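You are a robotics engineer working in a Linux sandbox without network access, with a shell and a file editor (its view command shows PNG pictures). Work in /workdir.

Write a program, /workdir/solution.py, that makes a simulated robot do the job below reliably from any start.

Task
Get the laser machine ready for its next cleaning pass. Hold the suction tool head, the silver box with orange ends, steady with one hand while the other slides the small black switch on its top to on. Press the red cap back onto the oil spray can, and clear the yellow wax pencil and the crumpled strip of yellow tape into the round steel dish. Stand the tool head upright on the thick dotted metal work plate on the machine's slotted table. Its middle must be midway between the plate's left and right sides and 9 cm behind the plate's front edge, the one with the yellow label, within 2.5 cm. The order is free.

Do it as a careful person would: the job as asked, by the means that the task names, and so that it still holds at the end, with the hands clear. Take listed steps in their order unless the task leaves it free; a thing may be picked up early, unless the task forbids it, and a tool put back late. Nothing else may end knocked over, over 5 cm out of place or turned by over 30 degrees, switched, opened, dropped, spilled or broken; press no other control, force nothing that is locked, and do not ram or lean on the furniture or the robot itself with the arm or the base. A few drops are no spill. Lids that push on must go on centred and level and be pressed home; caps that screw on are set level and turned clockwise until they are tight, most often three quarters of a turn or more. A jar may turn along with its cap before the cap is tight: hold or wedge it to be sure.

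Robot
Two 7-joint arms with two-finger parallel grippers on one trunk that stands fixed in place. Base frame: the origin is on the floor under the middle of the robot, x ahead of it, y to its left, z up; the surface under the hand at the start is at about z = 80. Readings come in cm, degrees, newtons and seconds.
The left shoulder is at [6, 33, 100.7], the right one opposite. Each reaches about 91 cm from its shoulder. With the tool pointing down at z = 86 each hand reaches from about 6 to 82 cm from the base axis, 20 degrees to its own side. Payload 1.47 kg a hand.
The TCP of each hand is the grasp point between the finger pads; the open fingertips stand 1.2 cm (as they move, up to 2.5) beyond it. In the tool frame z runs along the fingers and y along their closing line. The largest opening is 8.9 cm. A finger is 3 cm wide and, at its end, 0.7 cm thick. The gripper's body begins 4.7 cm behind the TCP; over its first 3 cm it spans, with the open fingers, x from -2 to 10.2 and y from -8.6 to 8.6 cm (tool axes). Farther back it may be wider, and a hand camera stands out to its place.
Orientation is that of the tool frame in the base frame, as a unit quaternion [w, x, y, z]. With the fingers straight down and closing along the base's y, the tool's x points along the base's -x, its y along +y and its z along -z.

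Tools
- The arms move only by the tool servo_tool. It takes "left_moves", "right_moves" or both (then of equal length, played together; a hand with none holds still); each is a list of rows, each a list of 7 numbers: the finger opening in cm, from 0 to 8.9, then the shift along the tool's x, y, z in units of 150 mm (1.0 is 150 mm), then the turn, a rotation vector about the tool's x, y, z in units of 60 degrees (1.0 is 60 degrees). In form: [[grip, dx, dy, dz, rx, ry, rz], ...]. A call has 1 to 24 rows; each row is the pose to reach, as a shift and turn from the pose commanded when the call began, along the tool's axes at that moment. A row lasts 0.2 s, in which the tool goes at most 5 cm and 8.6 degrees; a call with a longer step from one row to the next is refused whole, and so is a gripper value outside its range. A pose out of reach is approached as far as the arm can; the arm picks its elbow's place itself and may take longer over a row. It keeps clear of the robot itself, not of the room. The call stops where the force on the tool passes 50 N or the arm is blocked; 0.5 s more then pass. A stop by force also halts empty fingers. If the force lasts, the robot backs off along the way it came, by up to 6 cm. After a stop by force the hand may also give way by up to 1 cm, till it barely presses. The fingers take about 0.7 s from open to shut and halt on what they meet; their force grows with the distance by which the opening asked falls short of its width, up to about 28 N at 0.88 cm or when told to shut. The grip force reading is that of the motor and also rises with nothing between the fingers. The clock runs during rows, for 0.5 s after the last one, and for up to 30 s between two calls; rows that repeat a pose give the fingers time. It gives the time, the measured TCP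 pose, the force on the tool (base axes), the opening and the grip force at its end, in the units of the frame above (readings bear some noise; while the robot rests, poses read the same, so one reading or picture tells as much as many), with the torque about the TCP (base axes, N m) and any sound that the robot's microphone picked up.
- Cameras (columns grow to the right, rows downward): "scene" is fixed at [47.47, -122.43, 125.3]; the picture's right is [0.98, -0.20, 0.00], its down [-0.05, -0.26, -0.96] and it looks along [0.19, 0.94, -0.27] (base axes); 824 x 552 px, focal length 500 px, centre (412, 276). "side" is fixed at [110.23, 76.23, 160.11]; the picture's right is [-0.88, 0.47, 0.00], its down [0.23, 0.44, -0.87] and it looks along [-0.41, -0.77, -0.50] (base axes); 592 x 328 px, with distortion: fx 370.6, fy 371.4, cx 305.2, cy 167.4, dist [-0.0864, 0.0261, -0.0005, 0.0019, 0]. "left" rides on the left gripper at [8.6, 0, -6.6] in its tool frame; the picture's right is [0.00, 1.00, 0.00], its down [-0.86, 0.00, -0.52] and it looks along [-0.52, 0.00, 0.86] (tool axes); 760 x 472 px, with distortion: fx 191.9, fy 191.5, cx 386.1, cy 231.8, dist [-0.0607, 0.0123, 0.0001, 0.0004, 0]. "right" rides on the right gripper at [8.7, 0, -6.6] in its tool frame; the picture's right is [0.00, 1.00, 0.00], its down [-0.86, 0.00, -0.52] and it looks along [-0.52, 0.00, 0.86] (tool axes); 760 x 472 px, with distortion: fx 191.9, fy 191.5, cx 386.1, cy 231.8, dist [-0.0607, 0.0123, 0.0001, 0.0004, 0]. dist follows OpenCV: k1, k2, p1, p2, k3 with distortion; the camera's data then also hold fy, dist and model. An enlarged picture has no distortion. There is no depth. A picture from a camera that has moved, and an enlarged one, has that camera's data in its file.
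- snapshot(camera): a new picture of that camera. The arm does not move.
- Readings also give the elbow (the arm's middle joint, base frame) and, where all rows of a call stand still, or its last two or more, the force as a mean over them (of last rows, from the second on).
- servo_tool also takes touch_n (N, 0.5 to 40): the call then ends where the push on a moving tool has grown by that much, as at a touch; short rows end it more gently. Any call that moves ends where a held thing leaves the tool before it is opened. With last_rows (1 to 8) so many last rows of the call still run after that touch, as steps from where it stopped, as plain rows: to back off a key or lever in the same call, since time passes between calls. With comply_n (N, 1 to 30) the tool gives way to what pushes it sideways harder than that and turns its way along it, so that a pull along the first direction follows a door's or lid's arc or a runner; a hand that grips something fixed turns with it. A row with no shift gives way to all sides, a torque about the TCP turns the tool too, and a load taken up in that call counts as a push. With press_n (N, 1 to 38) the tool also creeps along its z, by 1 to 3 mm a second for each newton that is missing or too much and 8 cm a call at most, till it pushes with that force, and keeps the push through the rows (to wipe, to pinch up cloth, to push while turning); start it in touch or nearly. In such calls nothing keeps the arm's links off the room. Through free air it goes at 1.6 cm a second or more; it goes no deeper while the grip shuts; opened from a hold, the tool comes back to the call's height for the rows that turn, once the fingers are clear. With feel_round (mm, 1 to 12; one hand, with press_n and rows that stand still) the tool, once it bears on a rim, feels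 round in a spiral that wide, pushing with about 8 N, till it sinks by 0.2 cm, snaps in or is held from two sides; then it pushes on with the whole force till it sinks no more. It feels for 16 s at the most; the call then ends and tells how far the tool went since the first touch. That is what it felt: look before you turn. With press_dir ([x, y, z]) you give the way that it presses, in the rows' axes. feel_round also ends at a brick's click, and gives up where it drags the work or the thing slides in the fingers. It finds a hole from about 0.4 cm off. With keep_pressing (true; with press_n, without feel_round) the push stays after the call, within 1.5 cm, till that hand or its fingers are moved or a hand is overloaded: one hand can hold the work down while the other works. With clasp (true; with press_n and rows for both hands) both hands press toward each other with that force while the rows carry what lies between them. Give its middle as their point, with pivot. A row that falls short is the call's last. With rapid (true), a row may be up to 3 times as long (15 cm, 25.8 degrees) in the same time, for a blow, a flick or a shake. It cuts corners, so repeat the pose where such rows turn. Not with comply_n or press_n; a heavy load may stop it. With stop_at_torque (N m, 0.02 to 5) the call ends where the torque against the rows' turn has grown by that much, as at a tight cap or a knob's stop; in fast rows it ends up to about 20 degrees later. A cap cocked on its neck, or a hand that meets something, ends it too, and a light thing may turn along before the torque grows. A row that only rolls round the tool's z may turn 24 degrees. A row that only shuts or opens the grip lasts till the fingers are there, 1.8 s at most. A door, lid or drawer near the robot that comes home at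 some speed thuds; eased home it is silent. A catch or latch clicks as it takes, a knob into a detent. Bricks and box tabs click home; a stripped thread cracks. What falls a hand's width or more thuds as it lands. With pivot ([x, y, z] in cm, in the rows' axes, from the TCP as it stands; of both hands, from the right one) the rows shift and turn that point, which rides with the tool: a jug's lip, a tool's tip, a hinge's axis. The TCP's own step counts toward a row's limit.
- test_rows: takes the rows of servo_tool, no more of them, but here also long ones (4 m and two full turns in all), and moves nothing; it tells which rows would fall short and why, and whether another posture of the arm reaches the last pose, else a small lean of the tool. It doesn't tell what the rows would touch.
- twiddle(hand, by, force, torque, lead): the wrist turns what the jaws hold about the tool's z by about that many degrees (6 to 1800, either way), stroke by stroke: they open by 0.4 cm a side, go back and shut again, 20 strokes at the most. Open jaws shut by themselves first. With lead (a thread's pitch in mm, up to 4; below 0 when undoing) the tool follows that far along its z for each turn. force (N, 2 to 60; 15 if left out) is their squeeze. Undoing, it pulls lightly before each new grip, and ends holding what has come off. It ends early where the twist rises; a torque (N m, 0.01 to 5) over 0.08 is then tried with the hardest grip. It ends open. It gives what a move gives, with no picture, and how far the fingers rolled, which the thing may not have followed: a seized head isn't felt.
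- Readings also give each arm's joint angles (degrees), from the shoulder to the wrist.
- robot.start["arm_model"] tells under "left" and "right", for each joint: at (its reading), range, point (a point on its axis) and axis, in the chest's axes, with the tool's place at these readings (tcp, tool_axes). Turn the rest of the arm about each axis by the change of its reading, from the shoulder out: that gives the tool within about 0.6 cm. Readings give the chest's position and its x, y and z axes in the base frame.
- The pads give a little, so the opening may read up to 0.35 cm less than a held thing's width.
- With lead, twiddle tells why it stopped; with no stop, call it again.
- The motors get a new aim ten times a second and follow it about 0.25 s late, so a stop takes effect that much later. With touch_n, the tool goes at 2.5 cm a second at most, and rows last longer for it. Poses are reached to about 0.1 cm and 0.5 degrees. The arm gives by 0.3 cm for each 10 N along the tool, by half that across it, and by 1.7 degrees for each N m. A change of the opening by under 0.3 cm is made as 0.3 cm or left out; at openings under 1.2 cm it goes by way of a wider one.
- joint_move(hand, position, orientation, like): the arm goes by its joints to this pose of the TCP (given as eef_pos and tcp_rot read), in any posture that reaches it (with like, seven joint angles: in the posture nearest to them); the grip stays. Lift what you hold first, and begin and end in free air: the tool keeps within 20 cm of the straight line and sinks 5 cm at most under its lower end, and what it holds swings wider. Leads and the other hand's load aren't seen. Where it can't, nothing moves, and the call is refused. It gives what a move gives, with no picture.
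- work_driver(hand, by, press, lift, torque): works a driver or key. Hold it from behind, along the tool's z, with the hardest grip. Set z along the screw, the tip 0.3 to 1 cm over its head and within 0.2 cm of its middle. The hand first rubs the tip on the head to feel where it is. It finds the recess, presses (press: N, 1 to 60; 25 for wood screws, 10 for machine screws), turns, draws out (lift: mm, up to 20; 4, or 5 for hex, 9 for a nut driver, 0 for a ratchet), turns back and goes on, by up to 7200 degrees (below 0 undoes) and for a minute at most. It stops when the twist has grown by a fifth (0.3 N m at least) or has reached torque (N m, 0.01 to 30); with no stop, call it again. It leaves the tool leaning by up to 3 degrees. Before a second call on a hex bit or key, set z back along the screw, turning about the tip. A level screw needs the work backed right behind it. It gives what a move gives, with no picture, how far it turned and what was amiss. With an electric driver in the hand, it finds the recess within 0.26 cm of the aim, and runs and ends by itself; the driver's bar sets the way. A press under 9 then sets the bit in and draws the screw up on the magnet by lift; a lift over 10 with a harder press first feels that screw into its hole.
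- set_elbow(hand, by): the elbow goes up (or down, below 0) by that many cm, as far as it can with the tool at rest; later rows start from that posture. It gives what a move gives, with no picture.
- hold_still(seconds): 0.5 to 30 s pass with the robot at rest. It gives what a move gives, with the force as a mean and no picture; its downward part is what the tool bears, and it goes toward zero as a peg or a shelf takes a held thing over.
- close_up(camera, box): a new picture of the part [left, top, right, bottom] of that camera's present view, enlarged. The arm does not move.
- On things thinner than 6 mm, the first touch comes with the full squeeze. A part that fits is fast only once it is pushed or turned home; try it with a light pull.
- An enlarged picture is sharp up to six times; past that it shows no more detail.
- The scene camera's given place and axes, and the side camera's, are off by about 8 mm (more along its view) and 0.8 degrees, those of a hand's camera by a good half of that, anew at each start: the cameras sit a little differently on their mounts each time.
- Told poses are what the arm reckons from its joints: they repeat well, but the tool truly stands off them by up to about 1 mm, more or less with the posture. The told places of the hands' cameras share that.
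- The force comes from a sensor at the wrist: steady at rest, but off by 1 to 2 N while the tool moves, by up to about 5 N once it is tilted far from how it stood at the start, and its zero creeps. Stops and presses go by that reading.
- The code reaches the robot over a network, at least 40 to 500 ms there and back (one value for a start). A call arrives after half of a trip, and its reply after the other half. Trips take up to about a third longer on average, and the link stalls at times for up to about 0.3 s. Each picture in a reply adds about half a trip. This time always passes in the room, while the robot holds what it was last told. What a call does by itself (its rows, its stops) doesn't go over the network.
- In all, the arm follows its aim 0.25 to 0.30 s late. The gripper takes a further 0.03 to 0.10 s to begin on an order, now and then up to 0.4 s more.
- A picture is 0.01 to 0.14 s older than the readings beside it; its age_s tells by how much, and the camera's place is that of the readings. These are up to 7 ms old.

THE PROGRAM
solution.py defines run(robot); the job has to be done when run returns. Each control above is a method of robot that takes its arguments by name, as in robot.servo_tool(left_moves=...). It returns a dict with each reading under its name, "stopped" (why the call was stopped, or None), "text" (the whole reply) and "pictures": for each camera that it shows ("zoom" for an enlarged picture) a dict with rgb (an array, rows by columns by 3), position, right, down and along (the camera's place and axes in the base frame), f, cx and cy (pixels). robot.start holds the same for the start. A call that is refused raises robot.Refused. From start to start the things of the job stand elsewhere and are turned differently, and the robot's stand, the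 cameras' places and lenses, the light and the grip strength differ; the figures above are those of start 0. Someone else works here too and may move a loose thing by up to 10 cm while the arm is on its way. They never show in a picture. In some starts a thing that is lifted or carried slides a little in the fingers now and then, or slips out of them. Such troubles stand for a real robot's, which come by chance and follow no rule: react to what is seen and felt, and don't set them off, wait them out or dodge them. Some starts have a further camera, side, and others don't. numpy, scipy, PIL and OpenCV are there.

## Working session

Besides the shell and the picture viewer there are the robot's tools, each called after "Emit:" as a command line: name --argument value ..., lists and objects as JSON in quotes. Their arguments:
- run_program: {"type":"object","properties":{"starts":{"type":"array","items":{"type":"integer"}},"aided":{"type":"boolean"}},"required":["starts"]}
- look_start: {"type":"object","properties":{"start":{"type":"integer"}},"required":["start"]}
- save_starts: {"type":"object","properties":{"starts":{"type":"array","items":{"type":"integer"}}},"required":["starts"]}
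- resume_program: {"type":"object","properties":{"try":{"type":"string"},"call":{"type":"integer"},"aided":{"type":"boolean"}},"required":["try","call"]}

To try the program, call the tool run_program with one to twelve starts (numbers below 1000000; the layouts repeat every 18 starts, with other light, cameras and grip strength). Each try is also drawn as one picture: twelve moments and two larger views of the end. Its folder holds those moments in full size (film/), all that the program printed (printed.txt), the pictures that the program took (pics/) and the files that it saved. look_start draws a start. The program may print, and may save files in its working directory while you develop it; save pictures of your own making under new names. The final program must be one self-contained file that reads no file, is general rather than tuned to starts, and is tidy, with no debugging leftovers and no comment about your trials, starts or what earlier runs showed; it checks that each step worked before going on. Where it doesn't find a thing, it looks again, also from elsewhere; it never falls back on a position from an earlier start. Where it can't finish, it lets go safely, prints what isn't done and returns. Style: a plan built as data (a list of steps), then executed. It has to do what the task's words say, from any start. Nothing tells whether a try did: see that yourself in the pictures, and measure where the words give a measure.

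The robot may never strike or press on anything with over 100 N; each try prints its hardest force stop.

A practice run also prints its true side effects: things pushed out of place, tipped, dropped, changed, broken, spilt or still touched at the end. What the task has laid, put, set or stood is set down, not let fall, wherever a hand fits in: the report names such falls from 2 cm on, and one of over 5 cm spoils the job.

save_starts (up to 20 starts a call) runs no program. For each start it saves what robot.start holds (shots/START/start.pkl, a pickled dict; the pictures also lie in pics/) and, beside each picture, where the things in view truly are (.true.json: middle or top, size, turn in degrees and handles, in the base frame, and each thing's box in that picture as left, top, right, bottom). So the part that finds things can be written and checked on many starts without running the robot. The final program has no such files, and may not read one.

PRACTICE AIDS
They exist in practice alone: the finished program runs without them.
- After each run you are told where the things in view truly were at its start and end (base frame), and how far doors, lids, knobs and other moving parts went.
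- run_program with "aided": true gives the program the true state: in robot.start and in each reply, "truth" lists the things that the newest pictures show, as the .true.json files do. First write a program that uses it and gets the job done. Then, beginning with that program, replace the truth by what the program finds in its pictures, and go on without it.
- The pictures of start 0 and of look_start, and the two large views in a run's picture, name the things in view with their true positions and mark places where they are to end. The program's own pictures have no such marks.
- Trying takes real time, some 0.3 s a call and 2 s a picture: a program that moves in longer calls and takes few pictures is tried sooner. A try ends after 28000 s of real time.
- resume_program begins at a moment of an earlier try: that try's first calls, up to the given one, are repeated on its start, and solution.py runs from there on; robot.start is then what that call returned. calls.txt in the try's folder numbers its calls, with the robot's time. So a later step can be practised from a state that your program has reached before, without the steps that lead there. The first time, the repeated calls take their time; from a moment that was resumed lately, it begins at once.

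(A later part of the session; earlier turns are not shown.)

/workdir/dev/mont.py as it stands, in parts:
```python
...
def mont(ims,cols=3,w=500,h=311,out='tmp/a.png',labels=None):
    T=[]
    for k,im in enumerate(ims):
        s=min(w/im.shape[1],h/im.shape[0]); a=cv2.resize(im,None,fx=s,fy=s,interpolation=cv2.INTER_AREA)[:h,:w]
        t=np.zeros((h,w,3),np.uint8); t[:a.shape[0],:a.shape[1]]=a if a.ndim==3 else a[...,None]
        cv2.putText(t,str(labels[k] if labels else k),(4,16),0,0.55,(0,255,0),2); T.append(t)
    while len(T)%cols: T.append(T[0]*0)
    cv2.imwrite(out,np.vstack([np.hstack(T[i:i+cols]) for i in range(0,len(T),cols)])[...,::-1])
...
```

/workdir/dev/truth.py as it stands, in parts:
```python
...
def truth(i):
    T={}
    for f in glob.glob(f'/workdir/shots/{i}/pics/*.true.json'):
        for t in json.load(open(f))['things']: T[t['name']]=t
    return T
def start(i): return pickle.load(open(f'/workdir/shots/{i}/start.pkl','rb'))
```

```bash
cd /workdir; cat dev/build.sh; cat dev/p1_geometry.py; cat dev/p2_vision.py
```

```text
#!/bin/bash
cd /workdir/dev; cat p1_*.py p2_*.py p3_*.py $(ls p4_*.py p5_*.py 2>/dev/null) > prog.py
"""Gets the laser machine ready for its next cleaning pass.

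Lengths are in cm and angles in degrees, in the base frame; joint angles are in radians.
"""
from collections import namedtuple
from functools import cached_property
from itertools import combinations, product

import cv2
import numpy as np
from scipy.optimize import least_squares
from scipy.spatial import cKDTree
from scipy.spatial.transform import Rotation


class Trouble(Exception):
    """A step did not go as planned."""


# ---------------------------------------------------------------- geometry

UP = np.array([0.0, 0.0, 1.0])


def norm(v):
    return np.linalg.norm(v, axis=-1)


def unit(v):
    return np.asarray(v, float) / np.maximum(norm(v), 1e-9)[..., None]


def wrap(angle, period=360.0):
    return (angle + period / 2) % period - period / 2


def bearing(v):
    return float(np.degrees(np.arctan2(v[1], v[0])))


def about(axis, angle):
    return Rotation.from_euler(axis, angle, degrees=True).as_matrix()


class Pose(namedtuple("Pose", "pos axes")):
    """A place and three axes (the columns of a rotation matrix)."""

    def __matmul__(self, other):
        return Pose(self.point(other.pos), self.axes @ other.axes)

    def point(self, local):
        return self.pos + np.asarray(local, float) @ self.axes.T

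    def local(self, point):
        return (np.asarray(point, float) - self.pos) @ self.axes

    def inverse(self):
        return Pose(self.local(np.zeros(3)), self.axes.T)

    def shifted(self, by):
        return Pose(self.pos + by, self.axes)

    def backed(self, by):
        return self.shifted(-by * self.axes[:, 2])

    def at_height(self, z):
        return self.shifted((z - self.pos[2]) * UP)

    def toward(self, other, part):
        turn = Rotation.from_matrix(self.axes.T @ other.axes).as_rotvec()
        return Pose(self.pos + part * (other.pos - self.pos),
                    self.axes @ Rotation.from_rotvec(part * turn).as_matrix())

    def gap(self, other):
        """The distance and the angle to another pose."""
        angle = Rotation.from_matrix(self.axes.T @ other.axes).magnitude()
        return float(norm(other.pos - self.pos)), float(np.degrees(angle))

    @property
    def turn(self):
        return bearing(self.axes[:, 1]) - 90.0


def upright(pos, turn=0.0):
    return Pose(np.array(pos, float), about("z", turn))


def tool_pose(pos, heading, lean=0.0):
    """Fingers down, camera on the side of the heading; a lean tips the fingers that way."""
    axes = about("z", heading) @ about("y", -lean) @ np.diag([1.0, -1.0, -1.0])
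    return Pose(np.array(pos, float), axes)


def path_through(poses, step=8.0, turn=25.0):
    """The given poses with evenly spaced ones between them."""
    path = [poses[0]]
    for a, b in zip(poses, poses[1:]):
        n = int(np.ceil(max(*np.divide(a.gap(b), (step, turn)), 1)))
        path += [a.toward(b, k / n) for k in range(1, n + 1)]
    return path


# An upright column: a rectangle of these half sides, grown by the radius, up to its top.
Block = namedtuple("Block", "pose half radius top")


def distance_to_block(points, block):
    across = norm(np.maximum(np.abs(block.pose.local(points)[..., :2]) - block.half, 0))
    across, above = across - block.radius, points[..., 2] - block.top
    outside = np.hypot(np.maximum(across, 0), np.maximum(above, 0))
    return outside + np.minimum(np.maximum(across, above), 0)


# ---------------------------------------------------------------- pictures

HUES = {"red": (1.0, 10.0), "orange": (35.0, 10.0), "yellow": (61.0, 13.0)}
GRIPPER_SLOPE = 0.72  # below this slope of its rays a hand camera sees the gripper's body


class View:
    """A hand camera's picture, with the camera's place corrected by its mount error."""

    def __init__(self, picture, mount):
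        self.rgb = np.ascontiguousarray(picture["rgb"])
        self.focal = np.array([picture["f"], picture.get("fy", picture["f"])])
        self.centre = np.array([picture["cx"], picture["cy"]]) - 0.5
        self.dist = np.array(picture.get("dist", np.zeros(5)), float)
        axes = np.column_stack([picture["right"], picture["down"], picture["along"]])
        self.told = Pose(np.array(picture["position"], float),
                         Rotation.from_matrix(axes).as_matrix())
        self.size = np.array(self.rgb.shape[1::-1])
        self.layers = {}
        self.remount(mount)

    def remount(self, mount):
        self.pose = self.told @ Pose(mount[:3], Rotation.from_rotvec(mount[3:]).as_matrix())

    def project(self, points):
        """Pixels of base-frame points; those behind the camera or its gripper go far off."""
        x, y, z = np.moveaxis(self.pose.local(points).astype(np.float32), -1, 0)
        hidden = (z < 0.3 * np.hypot(x, y)) | (y > GRIPPER_SLOPE * z)
        z = np.where(hidden, np.inf, z)
        x, y = x / z, y / z
        if self.dist.any():
            k1, k2, p1, p2, k3 = self.dist.tolist()
            r2 = x * x + y * y
            gain = 1 + r2 * (k1 + r2 * (k2 + r2 * k3))
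            x, y = (x * gain + 2 * p1 * x * y + p2 * (r2 + 2 * x * x),
                    y * gain + 2 * p2 * x * y + p1 * (r2 + 2 * y * y))
        pixels = (np.stack([x, y], -1) * self.focal + self.centre).astype(np.float32)
        pixels[hidden] = -1e4
        return pixels

    def shows(self, points, border=4):
        pixels = self.project(points)
        return ((pixels > border) & (pixels < self.size - border)).all(-1)

    def rays(self, pixels):
        flat = ((np.asarray(pixels, float) - self.centre) / self.focal).reshape(-1, 1, 2)
        flat = cv2.undistortPointsIter(flat, np.eye(3), self.dist, None, None,
                                       (cv2.TERM_CRITERIA_COUNT, 20, 0))[:, 0]
        return unit(np.column_stack([flat, np.ones(len(flat))])) @ self.pose.axes.T

    @cached_property
    def hsv(self):
        """Hue, saturation and value, white-balanced on the picture's grey parts."""
        rgb = cv2.GaussianBlur(self.rgb.astype(np.float32), (0, 0), 0.6)
        some = rgb[::4, ::4].reshape(-1, 3)
        top = some.max(1)
        grey = some[(top > 35) & (top < 235) & (some.min(1) > 0.65 * top)]
        if len(grey) > 200:
            rgb /= np.median(grey / grey.mean(1, keepdims=True), axis=0)
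        return cv2.cvtColor(rgb / 255, cv2.COLOR_RGB2HSV)

    def colour(self, name):
        hue, saturation, value = np.moveaxis(self.hsv, -1, 0)
        middle, spread = HUES[name]
        return (np.clip((spread - np.abs(wrap(hue - middle))) / 4 + 0.5, 0, 1)
                * np.clip((saturation - 0.22) / 0.2, 0, 1)
                * np.clip((value - 0.08) / 0.08, 0, 1)).astype(np.float32)

    def edges(self):
        """Each pixel's edge strength (0 to 1) and direction, as a double-angle vector."""
        sigma = 0.7 if self.dist.any() else 1.2
        smooth = cv2.GaussianBlur(self.rgb.astype(np.float32), (0, 0), sigma)
        gx, gy = cv2.Sobel(smooth, -1, 1, 0) / 8, cv2.Sobel(smooth, -1, 0, 1) / 8
        xx, yy, xy = (gx * gx).mean(2), (gy * gy).mean(2), (gx * gy).mean(2)
        slope = np.sqrt(xx + yy) + 1e-3
        return np.dstack([xx - yy, 2 * xy]) / (slope * (slope + 6))[..., None]

    def sample(self, name, pixels, blur=0.0):
        """Reads the edge layer or a colour layer at a table of pixels."""
        if (name, 0.0) not in self.layers:
            self.layers[name, 0.0] = self.edges() if name == "edges" else self.colour(name)
        if (name, blur) not in self.layers:
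            self.layers[name, blur] = cv2.GaussianBlur(self.layers[name, 0.0], (0, 0), blur)
        return cv2.remap(self.layers[name, blur], np.ascontiguousarray(pixels), None,
                         cv2.INTER_LINEAR)


# ---------------------------------------------------------------- camera calibration

def find_features(view):
    """SIFT features of the view, unrolled about the vertical; rays in the camera's axes."""
    size, scale = 900, 440.0

    def directions(row, column):
        x, y = (row - size / 2) / scale, (column - size / 2) / scale
        return unit(np.stack([2 * x, 2 * y, x * x + y * y - 1], -1))

    pixels = view.project(view.pose.pos + 20 * directions(*np.mgrid[:size, :size]))
    seen = ((pixels > 8) & (pixels < view.size - 8)).all(-1).astype(np.uint8)
    grey = cv2.remap(cv2.cvtColor(view.rgb, cv2.COLOR_RGB2GRAY), pixels, None, cv2.INTER_CUBIC)
    sift = cv2.SIFT_create(2500, contrastThreshold=0.012, enable_precise_upscale=True)
    points, codes = sift.detectAndCompute(grey, cv2.erode(seen, np.ones((11, 11), np.uint8)))
    if len(points) < 10:
        raise Trouble("a hand camera shows next to nothing")
    column, row = np.array([p.pt for p in points]).T
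    return directions(row, column) @ view.pose.axes, codes


def calibrate(views):
    """Finds how the camera really sits on its hand, and the points in space that it saw."""
    features = [find_features(view) for view in views]
    matches = []
    for i, j in combinations(range(len(views)), 2):
        if norm(views[i].pose.pos - views[j].pose.pos) > 4:
            for best, second in cv2.BFMatcher().knnMatch(features[i][1], features[j][1], 2):
                if best.distance < 0.75 * second.distance:
                    matches.append((i, j, features[i][0][best.queryIdx],
                                    features[j][0][best.trainIdx]))
    if len(matches) < 100:
        raise Trouble("the views have too little in common to calibrate a camera")
    first, second, rays_a, rays_b = map(np.array, zip(*matches))

    def sight_lines(mount):
        for view in views:
            view.remount(mount)
        pos, axes = map(np.array, zip(*(view.pose for view in views)))
        return (pos[first], np.einsum("nij,nj->ni", axes[first], rays_a),
                pos[second], np.einsum("nij,nj->ni", axes[second], rays_b))

    def miss(mount):
        pa, a, pb, b = sight_lines(mount)
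        na, nb = np.cross(unit(pb - pa), a), np.cross(unit(pb - pa), b)
        return (na * b).sum(1) / np.hypot(norm(na), norm(nb))

    mount, likely = np.zeros(6), np.array([1.0, 1.0, 1.0, 0.02, 0.02, 0.02])
    for gate, noise in ((0.05, 0.008), (0.012, 0.002), (0.005, 0.001)):
        good = np.abs(miss(mount)) < gate
        mount = least_squares(lambda m: np.r_[miss(m)[good] / noise, m / likely], mount,
                              loss="cauchy", x_scale=likely).x
    good = np.abs(miss(mount)) < 0.003
    if good.sum() < 80:
        raise Trouble("the views do not agree on how a camera sits")
    pa, a, pb, b = (part[good] for part in sight_lines(mount))
    across = np.cross(a, b)
    depth = (np.cross(pb - pa, b) * across).sum(1) / np.maximum(norm(across), 1e-6) ** 2
    return mount, (pa + depth[:, None] * a)[(depth > 8) & (norm(across) > 0.2)]


# ---------------------------------------------------------------- what the things look like

def ring(radius, z, centre=(0.0, 0.0), count=32):
    """Short strokes round a level circle."""
    angle = np.linspace(0, 2 * np.pi, count, endpoint=False)[:, None] + [-0.01, 0.01]
    return np.stack([centre[0] + radius * np.cos(angle), centre[1] + radius * np.sin(angle),
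                     np.full_like(angle, z)], -1)


def line(a, b, count):
    """Short strokes along a straight edge."""
    part = (np.arange(count)[:, None] + [0.48, 0.52]) / count
    return np.asarray(a, float) + part[..., None] * np.subtract(b, a)


# Strokes lie on a thing's edges; spots are points that have (+1) or lack (-1) its colour.
Shape = namedtuple("Shape", "strokes colour spots weights")


def shape(strokes, colour=None, has=(), lacks=()):
    weights = [1 / len(has) for _ in has] + [-1 / len(lacks) for _ in lacks]
    return Shape(np.concatenate(strokes), colour, np.array([*has, *lacks]), np.array(weights))


# The tool head: its origin is under its middle, y runs to the end with the ribbed stub.
STUB = np.array([0.17, 5.6, 0.0])
STUB_WIDTH, HEAD_HEIGHT, BODY_HEIGHT = 4.1, 19.4, 12.5
SWITCH = np.array([-0.25, -7.8, BODY_HEIGHT])
SWITCH_HALF, SWITCH_TRAVEL = 0.8, 0.9
END_PROFILE = [(-3.15, 11.2), (-2.4, 12.45), (-1.0, 12.7), (0.6, 12.7), (2.0, 12.1), (3.0, 10.4)]
HEAD = shape(
    [ring(1.76, HEAD_HEIGHT, STUB, 20), ring(2.04, 19.08, STUB, 20), ring(2.52, 12.95, STUB, 16)]
    + [line((-1.1, y, 12.35), (0.55, y, 12.35), 2)
       for slot in range(-2, 3) for y in -3.0 + 0.8 * slot + np.array([-0.17, 0.17])]
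    + [line((a[0], y, a[1]), (b[0], y, b[1]), 1)
       for a, b in zip(END_PROFILE, END_PROFILE[1:]) for y in (-11.15, -10.3, 10.3, 11.15)],
    "orange",
    has=[(x, y, z) for x, z in END_PROFILE for y in (-10.75, 10.75)]
    + list(ring(2.35, 13.2, STUB, 6)[:, 0]),
    lacks=[(0, y, BODY_HEIGHT) for y in (-8, -5, -2, 1)] + [STUB + HEAD_HEIGHT * UP])
SLIDER = shape([line((-0.5, y, 0.45), (0.5, y, 0.45), 5) for y in (-0.85, 0.85)]
               + [line((x, -0.6, 0.45), (x, 0.6, 0.45), 3) for x in (-0.7, 0.7)])

CAN_RADIUS, CAN_HEIGHT, CAP_SEAT = 3.3, 16.2, 13.0
CAN = shape([ring(0.76, 15.98, count=12), ring(1.32, 14.94, count=16), ring(1.6, 14.94, count=20),
             ring(3.22, 12.62, count=36), ring(3.3, 0.4, count=12)])

CAP_HEIGHT = 4.55
CAP_SKIN = np.concatenate([ring(r, z, count=72)[:, 0] for r, z in
                           ((3.28, 0.0), (3.28, 3.9), (3.17, 4.3), (2.9, 4.52))])
CAP = shape([ring(3.17, 4.3), ring(3.28, 0.05, count=16)], "red",
            has=[*ring(2.4, 4.4, count=10)[:, 0], *ring(2.6, 0.8, count=10)[:, 0]],
            lacks=ring(5.2, 2.3, count=12)[:, 0])

DISH_RADIUS, DISH_HEIGHT, DISH_FLOOR = 7.5, 4.2, 1.4
DISH = shape([ring(7.5, DISH_HEIGHT, count=36), ring(6.28, DISH_FLOOR, count=36)])

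# The work plate: its origin is midway along its front edge, level with the dotted top; x runs back.
PLATE_HEIGHT, PLATE_HALF = 14.0, 16.0
LABEL = np.array([0.0, -0.9, -2.8])
PLATE = shape(
    [line((6, y, 0), (40, y, 0), 16) for y in (-15.85, 15.85)]
    + [line((0, y, -1.55), (4, y, -1.55), 3) for y in (-PLATE_HALF, PLATE_HALF)]
    + [line((x, -15, z), (x, 15, z), 10) for x, z in ((0, -3.8), (0, -1.55), (5.85, 0))]
    + [ring(r, 0, (2.55, y), 8) for r in (0.95, 1.4) for y in (-13.7, 13.7)],
    "yellow",
    has=[LABEL + (0, y, z) for y in (-2.2, 0, 2.2) for z in (-0.45, 0.45)],
    lacks=[LABEL + (0, y, z) for y, z in ((-4.2, 0), (4.2, 0), (0, -2.2), (0, 2.2))])


# ---------------------------------------------------------------- finding things

def match(model, views, pos, turn, blur=0.0, edge_weight=1.0):
    """How well the shape fits the views at each of these places and turns (1 is very well)."""
    scores = np.zeros(len(pos))
    for start in range(0, len(pos), 5000):
        part = slice(start, start + 5000)
        axes = about("z", turn[part, None]).transpose(0, 2, 1)
        if edge_weight:
            ends = model.strokes.reshape(-1, 3) @ axes + pos[part, None]
        if model.colour:
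            spots = model.spots @ axes + pos[part, None]
        for view in views:
            if edge_weight:
                pixels = view.project(ends)
                tx, ty = np.moveaxis(unit(pixels[:, 1::2] - pixels[:, ::2]), -1, 0)
                edge = view.sample("edges", (pixels[:, ::2] + pixels[:, 1::2]) / 2, blur)
                along = edge[..., 0] * (ty * ty - tx * tx) - edge[..., 1] * 2 * tx * ty
                scores[part] += edge_weight * along.mean(1)
            if model.colour:
                scores[part] += view.sample(model.colour, view.project(spots), blur) @ model.weights
    return scores / len(views)


def search(model, views, guess, span, step, keep=1, **how):
    """The best poses on a grid of x, y and turn about the guess, each with its score."""
    ticks = [size * np.arange(-round(reach / size), round(reach / size) + 1)
             for reach, size in zip(span, (step[0], step[0], step[1]))]
    grid = np.stack(np.meshgrid(*ticks), -1).reshape(-1, 3)
    pos, turn = guess.pos + grid * (1, 1, 0), guess.turn + grid[:, 2]
    scores, found = match(model, views, pos, turn, **how), []
    for _ in range(keep):
        best = scores.argmax()
        found.append((scores[best], upright(pos[best], turn[best])))
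        scores[(norm(pos - pos[best]) < 2.5) & (np.abs(wrap(turn - turn[best])) < 30)] = -9
    return found


def polish(model, views, guess, step, turns):
    """Closes in on the best pose near the guess; gives its score and the pose."""
    for size, blur in ((step, 1.0), (step / 3, 0.0), (step / 9, 0.0)):
        span = (3 * size, 3 * size, 12 * size * turns)
        (score, guess), = search(model, views, guess, span, (size, 4 * size), blur=blur)
    return score, guess


def locate(model, views, guess, span):
    """Looks for the shape within the span (x, y, turn) of the guess; gives score and pose."""
    if model.colour:
        rough = search(model, views, guess, span, (0.9, 8.0), 4, blur=1.5, edge_weight=0)
    else:
        rough = search(model, views, guess, span, (0.5, 8.0), 4, blur=1.2)
    return max((polish(model, views, pose, 0.3, span[2] > 0) for _, pose in rough),
               key=lambda found: found[0])


def fit_cap(view, pose_of, start):
    """Fits the cap's silhouette to the red in the view; gives the share that agrees and the pose."""
    ways = about("z", np.arange(0, 360, 7.5)[:, None])[:, :2, 0]
    red, values, errors = view.colour("red") > 0.5, np.array(start, float), np.ones(1)
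    for slack in (0.8, 0.3):
        pose = pose_of(values)
        cm = view.focal[0] / view.pose.local(pose.point((0, 0, 2)))[2]
        if not view.shows(pose.point(CAP_SKIN), 0).all():
            return 0.0, pose
        near = np.zeros(red.shape, np.uint8)
        hull = cv2.convexHull(view.project(pose.point(CAP_SKIN)).round().astype(np.int32))
        cv2.fillConvexPoly(near, hull, 1)
        cv2.polylines(near, [hull], True, 1, int(2 * slack * cm) + 1)
        patch = cv2.morphologyEx(near & red, cv2.MORPH_OPEN, np.ones((3, 3), np.uint8))
        if patch.sum() < 6 * cm * cm:
            return 0.0, pose
        seen = (cv2.convexHull(cv2.findNonZero(patch))[:, 0] @ ways.T).max(0) + 0.3

        def misfit(v):
            return ((view.project(pose_of(v).point(CAP_SKIN)) @ ways.T).max(0) - seen) / cm

        fit = least_squares(lambda d: misfit(start + d - 1), values - start + 1, loss="cauchy",
                            f_scale=0.04, diff_step=0.01)
        values, errors = start + fit.x - 1, fit.fun
    return float(np.mean(np.abs(errors) < 0.1)), pose_of(values)


Strip = namedtuple("Strip", "pose length width")  # the pose's x runs along the strip


def find_strips(view, plane, reach):
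    """Long thin yellow things that lie in the plane, within reach (x, y) of its origin."""
    cell = 0.12
    grid = np.stack(np.meshgrid(*(np.arange(-r, r, cell) for r in reach), [0.0]), -1)[:, :, 0]
    yellow = (view.sample("yellow", view.project(plane.point(grid))) > 0.5).astype(np.uint8)
    count, labels = cv2.connectedComponents(cv2.dilate(yellow, np.ones((5, 5), np.uint8)))
    ways, strips = about("z", np.arange(0, 180, 3.0)[:, None])[:, :, 1], []
    for label in range(1, count):
        points = grid[(labels == label) & (yellow > 0)]
        for _ in range(2):
            if len(points) * cell ** 2 < 3:
                break
            some = points[::len(points) // 300 + 1]
            offsets = some @ ways.T
            votes = np.maximum(1 - np.abs(offsets[::4, None] - offsets) / 1.2, 0).sum(1)
            seed, way = np.unravel_index(votes.argmax(), votes.shape)
            on = np.abs(points @ ways[way] - offsets[::4][seed, way]) < 1.3
            middle = points[on].mean(0)
            along = np.linalg.svd(points[on] - middle, full_matrices=False)[2][0]
            low, high = np.percentile((points[on] - middle) @ along, (0.1, 99.9))
            pose = plane @ upright(middle + (low + high) / 2 * along, bearing(along))
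            strips.append(Strip(pose, high - low + cell, on.sum() * cell ** 2 / (high - low + cell)))
            points = points[~on]
    return [strip for strip in strips if 0.3 < strip.width < 2.3]
```

```bash
cd /workdir; cat dev/p3_arms.py; cat dev/truth.py dev/mont.py; ls; ls runs data tmp
```

```text
# ---------------------------------------------------------------- arms

OPEN = 8.9
CAMERA = np.array([8.65, 0.0, -6.6])
GRIPPER_BODY = np.array([  # balls (x, y, z, radius) in the tool's axes
    (0, -3.2, -7, 2.5), (0, 0, -7, 2.5), (0, 3.2, -7, 2.5), (0, -1.8, -11, 3.4), (0, 1.8, -11, 3.4),
    (0, 0, -15, 4), (0, 0, -20, 4.5), (0, 0, -25, 5), (-4, 0, -10.5, 2.5), (6, 0, -10.5, 1.2),
    (9.2, 0, -7.6, 2.2)])


def tip_reach(opening):
    """How far the fingertips stand beyond the TCP."""
    return float(np.interp(opening, (0, 2, 3, 5, 7, OPEN), (2.4, 2.47, 2.44, 2.23, 1.8, 1.45)))


def gripper_balls(pose, opening):
    half, tip = opening / 2, tip_reach(opening)
    finger = np.array([(-1, half + 0.35, tip - 0.5, 0.5), (1, half + 0.35, tip - 0.5, 0.5),
                       (0, half + 0.5, tip - 2, 1.2), (0, half + 1, tip - 4, 1.4),
                       (0, 0.45 * half + 4.6, -5.5, 1.8)])
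    balls = np.vstack([finger, finger * (1, -1, 1, 1), GRIPPER_BODY])
    return np.column_stack([pose.point(balls[:, :3]), balls[:, 3]])


def distance_between(balls, others):
    apart = norm(balls[:, None, :3] - others[:, :3]) - balls[:, None, 3] - others[:, 3]
    return float(apart.min())


class Chain:
    """An arm's kinematics; each method works on a table of postures at once."""

    def __init__(self, model, chest):
        self.zero, self.limits = np.radians(model["at"]), np.radians(model["range"])
        self.points = chest.point(model["point"])
        self.axes = unit(model["axis"]) @ chest.axes.T
        axes = Rotation.from_matrix(np.array(model["tool_axes"]).T).as_matrix()
        self.tool = chest @ Pose(np.array(model["tcp"]), axes)
        self.skews = [np.cross(np.eye(3), axis) for axis in self.axes]

    def forward(self, postures):
        """The tool's place and axes, and each joint's place and axis."""
        turn, shift, points, axes = np.eye(3)[None], np.zeros((len(postures), 3)), [], []
        for point, axis, skew, angle in zip(self.points, self.axes, self.skews,
                                            (postures - self.zero).T[..., None, None]):
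            points.append(turn @ point + shift)
            turn = turn @ (np.eye(3) + np.sin(angle) * skew + (1 - np.cos(angle)) * (skew @ skew))
            axes.append(turn @ axis)
            shift = points[-1] - turn @ point
        return (turn @ self.tool.pos + shift, turn @ self.tool.axes,
                np.stack(points, 1), np.stack(axes, 1))

    def solve(self, pose, postures, settle=0):
        """Brings postures to the pose, untwisting the arm for `settle` rounds; tells which arrive."""
        low, high = self.limits.T + np.radians([[5], [-5]])
        for turn in range(settle + 40):
            pos, axes, points, joints = self.forward(postures)
            error = np.hstack([(pose.pos - pos) / 30,
                               Rotation.from_matrix(pose.axes @ axes.transpose(0, 2, 1)).as_rotvec()])
            if turn >= settle and np.abs(error).max() < 5e-4:
                break
            slopes = np.concatenate([np.cross(joints, pos[:, None] - points) / 30, joints], 2)
            pull = -0.3 * postures * (0, 0, 1, 0, 0.5, 0, 0.1) * (turn < settle)
            rest = error - np.einsum("nji,nj->ni", slopes, pull)
            gram = slopes.transpose(0, 2, 1) @ slopes + 1e-3 * np.eye(6)
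            change = pull + (slopes @ np.linalg.solve(gram, rest[..., None]))[..., 0]
            change /= np.maximum(1, np.abs(change).max(1, keepdims=True) / 0.4)
            postures = np.clip(postures + change, low, high)
        return postures, norm(error) < 4e-3

    def seeds(self, pose):
        aim = np.radians(bearing(pose.pos - self.points[0])) * np.sign(self.axes[0, 2])
        scatter = np.random.default_rng(0).normal(size=(12, 7)) * (30, 20, 30, 25, 35, 40, 80)
        return np.radians(scatter + (0, 0, 0, 110, 0, 50, 0)) + (aim, 0, 0, 0, 0, 0, 0)

    def strain(self, postures):
        """Grows with a twisted arm and with joints near their ends."""
        room = np.minimum(postures - self.limits[:, 0], self.limits[:, 1] - postures)
        return (postures ** 2 @ (0.05, 0, 1, 0, 0.5, 0, 0.1)
                + 10 * (np.maximum(0.5 - room, 0) ** 2).sum(1))

    def balls(self, posture):
        """The upper arm, forearm and wrist as balls."""
        joints = self.forward(posture[None])[2][0]
        centres = np.vstack([np.linspace(joints[1], joints[2], 5),
                             np.linspace(joints[3], joints[4], 6), joints[6]])
        return np.column_stack([centres, np.full(len(centres), 5.5)])

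    def pose(self, posture):
        pos, axes, _, _ = self.forward(posture[None])
        return Pose(pos[0], axes[0])


class Hand:
    """One arm with its gripper and camera."""

    def __init__(self, robot, name):
        self.robot, self.name, self.reply = robot, name, robot.start
        chest = Pose(np.array(robot.start["chest position"]), np.array(robot.start["chest axes"]).T)
        self.chain = Chain(robot.start["arm_model"][name], chest)
        self.shoulder = self.chain.points[0]
        self.side = np.sign(self.shoulder[1])
        self.pillar = Block(upright(self.shoulder), (0, 0), 7.5, self.shoulder[2] + 6)
        self.opening, self.mount = OPEN, np.zeros(6)

    def read(self, what):
        return np.array(self.reply[f"{self.name}_{what}"], float)

    @property
    def pose(self):
        w, x, y, z = self.read("tcp_rot")
        return Pose(self.read("eef_pos"), Rotation.from_quat([x, y, z, w]).as_matrix())

    @property
    def posture(self):
        return np.radians(self.read("joint angles"))

    @property
    def width(self):
        return float(self.read("grip_width"))

    def heard(self, sound):
        return any(text.startswith("heard") and sound in text
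                   for text in self.reply["text"].splitlines())

    def rows(self, poses):
        rows, here = [], self.pose
        for pose in poses:
            turn = Rotation.from_matrix(here.axes.T @ pose.axes).as_rotvec(degrees=True)
            rows.append([self.opening, *(here.local(pose.pos) / 15).tolist(), *(turn / 60).tolist()])
        return {f"{self.name}_moves": rows}

    def can_follow(self, poses):
        return "every row is in reach" in self.robot.test_rows(**self.rows(poses))["text"]

    def servo(self, goal, step, **options):
        """Goes straight toward the goal; tells why it stopped on the way, if it did."""
        while True:
            path = path_through([self.pose, goal], step, 7.0)[1:]
            self.reply = self.robot.servo_tool(**self.rows(path[:24]), **options)
            if self.reply["stopped"] or len(path) <= 24:
                return self.reply["stopped"]

    def move(self, goal, step=3.5, **options):
        """A straight move that has to arrive."""
        stopped = self.servo(goal, step, **options)
        distance, angle = self.pose.gap(goal)
        if stopped or distance > 1.0 or angle > 4.0:
            raise Trouble(f"the {self.name} hand did not arrive: {stopped or 'out of reach'}")

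    def feel(self, goal, force, step=0.3):
        """A slow move that ends at a touch; tells whether there was one."""
        stopped = self.servo(goal, step, touch_n=force)
        if stopped and "force" not in stopped:
            raise Trouble(f"the {self.name} hand was {stopped}")
        return bool(stopped)

    def grip(self, opening):
        self.opening = float(opening)
        self.reply = self.robot.servo_tool(**{f"{self.name}_moves": [[self.opening] + [0.0] * 6]})

    def swing(self, posture):
        """Goes by the joints to the posture, in stages short enough to keep to that way."""
        stages = int(np.ceil(np.abs(posture - self.posture).max() / np.radians(70)))
        for stage in np.linspace(self.posture, posture, stages + 1)[1:]:
            pose = self.chain.pose(stage)
            x, y, z, w = Rotation.from_matrix(pose.axes).as_quat().tolist()
            self.reply = self.robot.joint_move(hand=self.name, position=pose.pos.tolist(),
                                               orientation=[w, x, y, z],
                                               like=np.degrees(stage).tolist())
            if self.reply["stopped"]:
                raise Trouble(f"the {self.name} hand was {self.reply['stopped']}")

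    def snapshot(self):
        return View(self.robot.snapshot(camera=self.name)["pictures"][self.name], self.mount)

    def close_up(self, wide, points):
        """An enlarged picture of the part of the wide view that holds these points."""
        pixels = wide.project(points)[wide.shows(points, 0)]
        if not len(pixels):
            raise Trouble(f"the {self.name} camera does not point at its target")
        box = np.r_[np.maximum(pixels.min(0) - 10, 0), np.minimum(pixels.max(0) + 10, wide.size)]
        reply = self.robot.close_up(camera=self.name, box=box.round().astype(int).tolist())
        return View(reply["pictures"]["zoom"], self.mount)


import json,glob,pickle
def truth(i):
    T={}
    for f in glob.glob(f'/workdir/shots/{i}/pics/*.true.json'):
        for t in json.load(open(f))['things']: T[t['name']]=t
    return T
def start(i): return pickle.load(open(f'/workdir/shots/{i}/start.pkl','rb'))
import pickle,sys,cv2,numpy as np
def mont(ims,cols=3,w=500,h=311,out='tmp/a.png',labels=None):
    T=[]
    for k,im in enumerate(ims):
        s=min(w/im.shape[1],h/im.shape[0]); a=cv2.resize(im,None,fx=s,fy=s,interpolation=cv2.INTER_AREA)[:h,:w]
        t=np.zeros((h,w,3),np.uint8); t[:a.shape[0],:a.shape[1]]=a if a.ndim==3 else a[...,None]
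        cv2.putText(t,str(labels[k] if labels else k),(4,16),0,0.55,(0,255,0),2); T.append(t)
    while len(T)%cols: T.append(T[0]*0)
    cv2.imwrite(out,np.vstack([np.hstack(T[i:i+cols]) for i in range(0,len(T),cols)])[...,::-1])
if __name__=='__main__':
    P=pickle.load(open(f'runs/{sys.argv[1]}/pics.pkl','rb')); tags=sys.argv[2].split(',')
    I=[i for i,p in enumerate(P) if p['tag'] in tags]
    cols=int(sys.argv[3]) if len(sys.argv)>3 else 3; w=1500//cols
    mont([P[i]['rgb'] for i in I],cols,w,int(w*.64),labels=[f"{i} {P[i]['tag']}" for i in I])
data
dev
pics
runs
shots
solution.py
start0
tmp
data:
cap0.pkl
head0.pkl
mount0.pkl

runs:
002_start0
003_start0
003_start12
004_start0
005_start0
006_start0
007_start0

tmp:
a.png
c1.py
c2.py
c3.py
col.py
h1.py
h2.py
k2.py
kin.py
m_scene0.png
m_scene1.png
r1.py
s1.py
t1.py
```

View /workdir/start0/pics/000_scene.png

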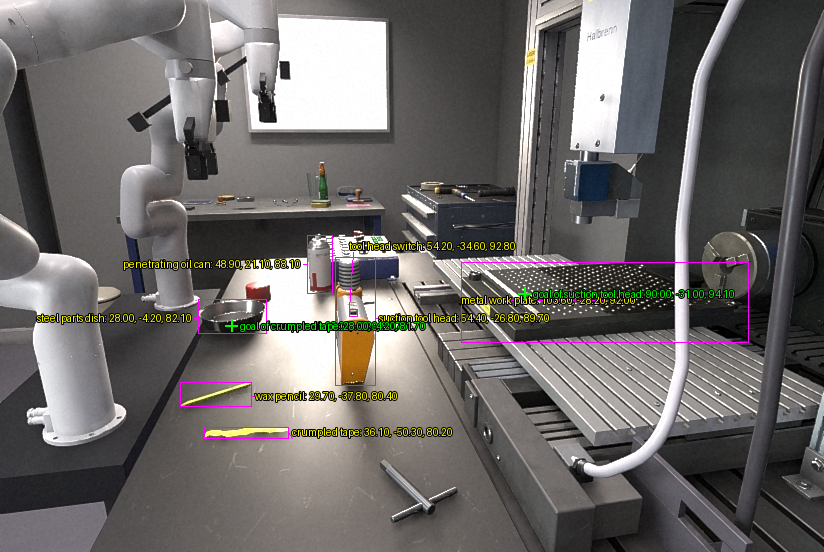

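```bash
cd /workdir; python3 - <<'E'
import sys; sys.path.insert(0,'dev')
from truth import *
import json
print(json.dumps(truth(0))[:2500])
for i in range(18):
    T=truth(i); T.update(truth(i+18))
    s=f'{i:2d} '
    for n,t in T.items():
        pass
    for k in ['suction tool head','penetrating oil can','cap','steel parts dish','wax pencil','crumpled tape','metal work plate']:
        m=[t for n,t in T.items() if (k==n or (k=='cap' and 'cap' in n))]
        if m:
            t=m[0]; p=t.get('middle') or t.get('top') or t.get('pos'); s+=f"{k.split()[-1][:5]}({p[0]:.0f},{p[1]:.0f},{t.get('turn',0):.0f}) "
        else: s+=f'{k[:5]}(-) '
    print(s)
print(list(T))
E
cat dev/base.py | head -60; cat runs/007_start0/printed.txt | head -30
```

```text
{"suction tool head": {"name": "suction tool head", "centre": [54.4, -26.8, 89.7], "size": [22.5, 6.5, 19.4], "yaw": -90.0, "tilt": 0, "foot_top_z": [80.0, 99.4], "handles": [[54.6, -21.2, 96.5]], "box": [233, 199, 331, 252]}, "tool head switch": {"name": "tool head switch", "centre": [54.2, -34.6, 92.8], "handles": [[54.2, -34.6, 93.2]], "moves": "slides", "axis": [0.0, -1.0, 0.0], "now": 0.0, "shut_open": [0.0, 0.9], "box": [242, 226, 251, 232]}, "penetrating oil can": {"name": "penetrating oil can", "centre": [48.9, 21.1, 88.1], "size": [6.6, 6.6, 16.2], "yaw": 148.0, "tilt": 0, "foot_top_z": [80.0, 96.1], "box": [441, 180, 482, 221]}, "wax pencil": {"name": "wax pencil", "centre": [29.7, -37.8, 80.4], "size": [0.8, 11.8, 0.7], "yaw": 118.0, "tilt": 0, "foot_top_z": [80.0, 80.7], "box": [210, 95, 251, 145]}, "steel parts dish": {"name": "steel parts dish", "centre": [28.0, -4.2, 82.1], "size": [15.0, 14.6, 4.2], "yaw": -8.0, "tilt": 0, "foot_top_z": [80.0, 84.2], "box": [325, 66, 393, 144]}, "crumpled tape": {"name": "crumpled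 tape", "centre": [36.1, -50.3, 80.2], "size": [12.5, 1.4, 0.4], "yaw": 176.0, "tilt": 0, "foot_top_z": [80.0, 80.4], "box": [185, 123, 209, 172]}, "metal work plate": {"name": "metal work plate", "centre": [103.6, -28.2, 92.0], "size": [38.3, 46.3, 4.0], "yaw": -90.0, "tilt": 0, "foot_top_z": [90.0, 94.0], "handles": [[105.2, -9.6, 90.9]], "box": [243, 290, 362, 365]}}
import numpy as np, cv2, pickle
from scipy.spatial.transform import Rotation as Rot

UP = np.array([0.0, 0.0, 1.0])
def unit(v):
    v=np.asarray(v,float); return v/np.linalg.norm(v,axis=-1,keepdims=True)
def flat(deg):
    return np.array([np.cos(np.radians(deg)), np.sin(np.radians(deg)), 0.0])
def tool_frame(heading, lean=0.0):
    h=flat(heading); s,c=np.sin(np.radians(lean)),np.cos(np.radians(lean))
    x=c*h+s*UP; z=s*h-c*UP
    return np.column_stack([x,np.cross(z,x),z])
def to_quat(R):
    x,y,z,w=Rot.from_matrix(R).as_quat(); return [float(w),float(x),float(y),float(z)]
def from_quat(q):
    return Rot.from_quat([q[1],q[2],q[3],q[0]]).as_matrix()
def spin(axis,ang):
    K=np.array([[0,-axis[2],axis[1]],[axis[2],0,-axis[0]],[-axis[1],axis[0],0]])
    return np.eye(3)+np.sin(ang)[:,None,None]*K+(1-np.cos(ang))[:,None,None]*(K@K)
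class Chain:
    def __init__(s,m,chest):
        s.at=np.radians(m['at']); s.lim=np.radians(m['range']); s.p=np.array(m['point'])+chest
        s.a=unit(m['axis']); s.tcp=np.array(m['tcp'])+chest; s.R=Rot.from_matrix(np.array(m['tool_axes']).T).as_matrix()
    def fk(s,Q):
        n=len(Q); R=np.tile(np.eye(3),(n,1,1)); t=np.zeros((n,3)); P=[];A=[]
        for i in range(7):
            P.append(R@s.p[i]+t); A.append(R@s.a[i])
            R=R@spin(s.a[i],Q[:,i]-s.at[i]); t=P[-1]-R@s.p[i]
        return R@s.tcp+t,R@s.R,np.stack(P,1),np.stack(A,1)
    def ik(s,pos,R,Q,iters=60,margin=4):
        Q=Q.copy(); lo=s.lim[:,0]+np.radians(margin); hi=s.lim[:,1]-np.radians(margin)
        for _ in range(iters):
            p,Rn,P,A=s.fk(Q)
            e=np.concatenate([(pos-p)/30,Rot.from_matrix(R@Rn.transpose(0,2,1)).as_rotvec()],1)
            if np.abs(e).max()<3e-4: break
            J=np.concatenate([np.cross(A,p[:,None]-P)/30,A],2).transpose(0,2,1)
            d=(J.transpose(0,2,1)@np.linalg.solve(J@J.transpose(0,2,1)+1e-3*np.eye(6),e[...,None]))[...,0]
            d/=np.maximum(1,np.abs(d).max(1,keepdims=True)/0.4)
            Q=np.clip(Q+d,lo,hi)
        return Q,np.linalg.norm(e,axis=1)<2e-3
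class Hand:
    def __init__(s,robot,name,shared):
        s.robot=robot; s.name=name; s.sh=shared; s.side=1 if name=='left' else -1
        s.chain=Chain(robot.start['arm_model'][name],np.array(robot.start['chest position'])); s.grip=8.9
    def read(s,k): return np.array(s.sh['last'][f'{s.name}_{k}'],float)
    @property
    def pos(s): return s.read('eef_pos')
    @property
    def R(s): return from_quat(s.read('tcp_rot'))
    @property
    def q(s): return np.radians(s.read('joint angles'))
    def line(s,pos=None,R=None,grip=None,step=4.0,turn=7.0,**kw):
        if grip is not None: s.grip=grip
        pos=s.pos if pos is None else np.array(pos,float); R=s.R if R is None else R
        while True:
            d=s.R.T@(pos-s.pos); w=np.degrees(Rot.from_matrix(s.R.T@R).as_rotvec())
            n=int(max(1,np.ceil(np.linalg.norm(d)/step),np.ceil(np.linalg.norm(w)/turn)))
            rows=[[s.grip,*(d*k/n/15).tolist(),*(w*k/n/60).tolist()] for k in range(1,min(n,24)+1)]
            r=s.sh['last']=s.robot.servo_tool(**{s.name+'_moves':rows},**kw)
            if n<=24 or r['stopped']: return rTraceback (most recent call last):
  File "<stdin>", line 13, in <module>
TypeError: 'NoneType' object is not subscriptable
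```

```bash
cd /workdir; python3 - <<'E'
import sys; sys.path.insert(0,'dev')
from truth import *
from mont import mont
ims=[];L=[]
for i in [0,3,5,7,12,14]:
    s=start(i); ims.append(s['pictures']['left']['rgb']); L.append(f'{i} L'); ims.append(s['pictures']['right']['rgb']); L.append(f'{i} R')
mont(ims,3,560,348,labels=L)
for i in range(18):
    s=start(i); print(i,s['left_eef_pos'],s['right_eef_pos'],s['left_tcp_rot'],s['chest position'], [round(v) for v in s['left_joint angles']], [round(v) for v in s['right_joint angles']])
E
```

```text
0 [39.11, 1.77, 127.69] [29.37, -25.89, 118.04] [0.001, 0.0, 1.0, 0.0] [0.0, -0.01, 100.71] [40, 16, 5, 41, -2, 123, -136] [64, -46, -22, 114, -17, 109, -137]
1 [31.9, 2.95, 114.63] [32.44, -22.01, 117.4] [-0.001, 0.0, 1.0, 0.0] [-0.01, 0.0, 100.7] [34, -14, 12, 102, 3, 92, -134] [67, -38, -25, 111, -16, 104, -137]
2 [35.87, 15.75, 125.26] [36.19, -14.91, 122.28] [0.0, 0.0, 1.0, 0.0] [-0.01, 0.0, 100.7] [75, -18, -32, 83, -10, 112, -139] [65, -19, -25, 91, -8, 106, -141]
3 [34.5, 18.5, 120.23] [29.36, -12.98, 126.93] [0.0, 0.001, 1.0, 0.0] [0.0, 0.01, 100.7] [70, -29, -27, 101, -13, 105, -138] [47, -19, -4, 84, -1, 115, -138]
4 [38.26, 8.44, 122.57] [30.91, -23.97, 123.85] [0.0, 0.0, 1.0, 0.0] [-0.0, 0.0, 100.68] [36, -6, 1, 80, 0, 106, -143] [68, -36, -24, 98, -15, 115, -138]
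5 [31.82, -3.11, 114.68] [40.83, -51.63, 117.24] [0.0, 0.001, 1.0, 0.0] [-0.01, 0.01, 100.7] [50, -5, 4, 92, 0, 92, -126] [-73, -16, 36, 96, 10, 97, 143]
6 [35.96, 15.57, 117.91] [35.64, -16.34, 125.09] [0.0, 0.0, 1.0, 0.0] [-0.01, -0.03, 100.69] [68, -25, -26, 102, -11, 100, -138] [73, -19, -30, 84, -10, 112, -140]
7 [38.28, 8.21, 122.34] [31.52, -23.22, 121.07] [0.0, 0.0, 1.0, 0.0] [0.0, 0.01, 100.69] [36, -6, 1, 80, 0, 106, -143] [68, -37, -24, 104, -16, 110, -137]
8 [34.18, 19.07, 125.0] [31.61, -5.08, 124.97] [0.0, 0.001, 1.0, 0.0] [0.0, 0.0, 100.72] [57, -22, -20, 89, -8, 112, -144] [42, -8, 4, 78, 1, 110, -133]
9 [34.45, 18.61, 124.75] [37.91, -9.79, 120.95] [0.0, 0.0, 1.0, -0.001] [0.01, -0.02, 100.69] [61, -22, -22, 89, -9, 112, -143] [38, -10, -2, 87, 0, 103, -144]
10 [34.32, 18.83, 119.33] [35.25, -17.09, 122.87] [0.0, -0.001, 1.0, 0.0] [-0.0, -0.01, 100.68] [64, -29, -24, 103, -12, 104, -140] [69, -23, -27, 92, -11, 108, -140]
11 [31.91, 2.99, 114.68] [29.18, -26.15, 126.11] [-0.001, 0.0, 1.0, 0.0] [0.01, 0.0, 100.7] [40, -14, 8, 102, 2, 92, -133] [66, -36, -22, 94, -15, 120, -140]
12 [32.02, -0.96, 124.34] [32.39, -33.05, 119.01] [0.0, 0.0, 1.0, 0.0] [0.0, 0.02, 100.71] [42, 1, 10, 69, 0, 110, -127] [78, -53, -32, 108, -29, 118, -137]
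13 [37.73, 10.45, 120.31] [35.3, -17.02, 122.38] [0.0, 0.0, 1.0, -0.001] [-0.01, 0.01, 100.69] [44, -12, -7, 90, -1, 102, -143] [68, -23, -27, 93, -11, 108, -139]
14 [36.1, 15.14, 125.35] [37.17, -12.33, 118.66] [0.0, 0.0, 1.0, 0.0] [0.01, -0.01, 100.7] [50, -14, -14, 82, -4, 111, -146] [57, -17, -18, 97, -5, 99, -141]
15 [31.81, 4.03, 114.74] [29.44, -25.82, 121.7] [0.0, 0.0, 1.0, 0.0] [0.01, -0.0, 100.71] [42, -16, 5, 103, 1, 92, -133] [66, -42, -23, 105, -16, 114, -138]
16 [39.15, 0.56, 127.68] [28.99, -26.34, 120.89] [-0.001, 0.0, 1.0, -0.001] [-0.02, -0.0, 100.69] [45, 21, -1, 34, 0, 125, -136] [66, -44, -22, 107, -17, 113, -137]
17 [39.12, 1.83, 118.35] [32.45, -33.0, 122.14] [-0.001, 0.0, 1.0, 0.001] [0.0, 0.01, 100.7] [37, 0, 6, 81, 0, 99, -137] [79, -49, -32, 100, -28, 121, -139]
```

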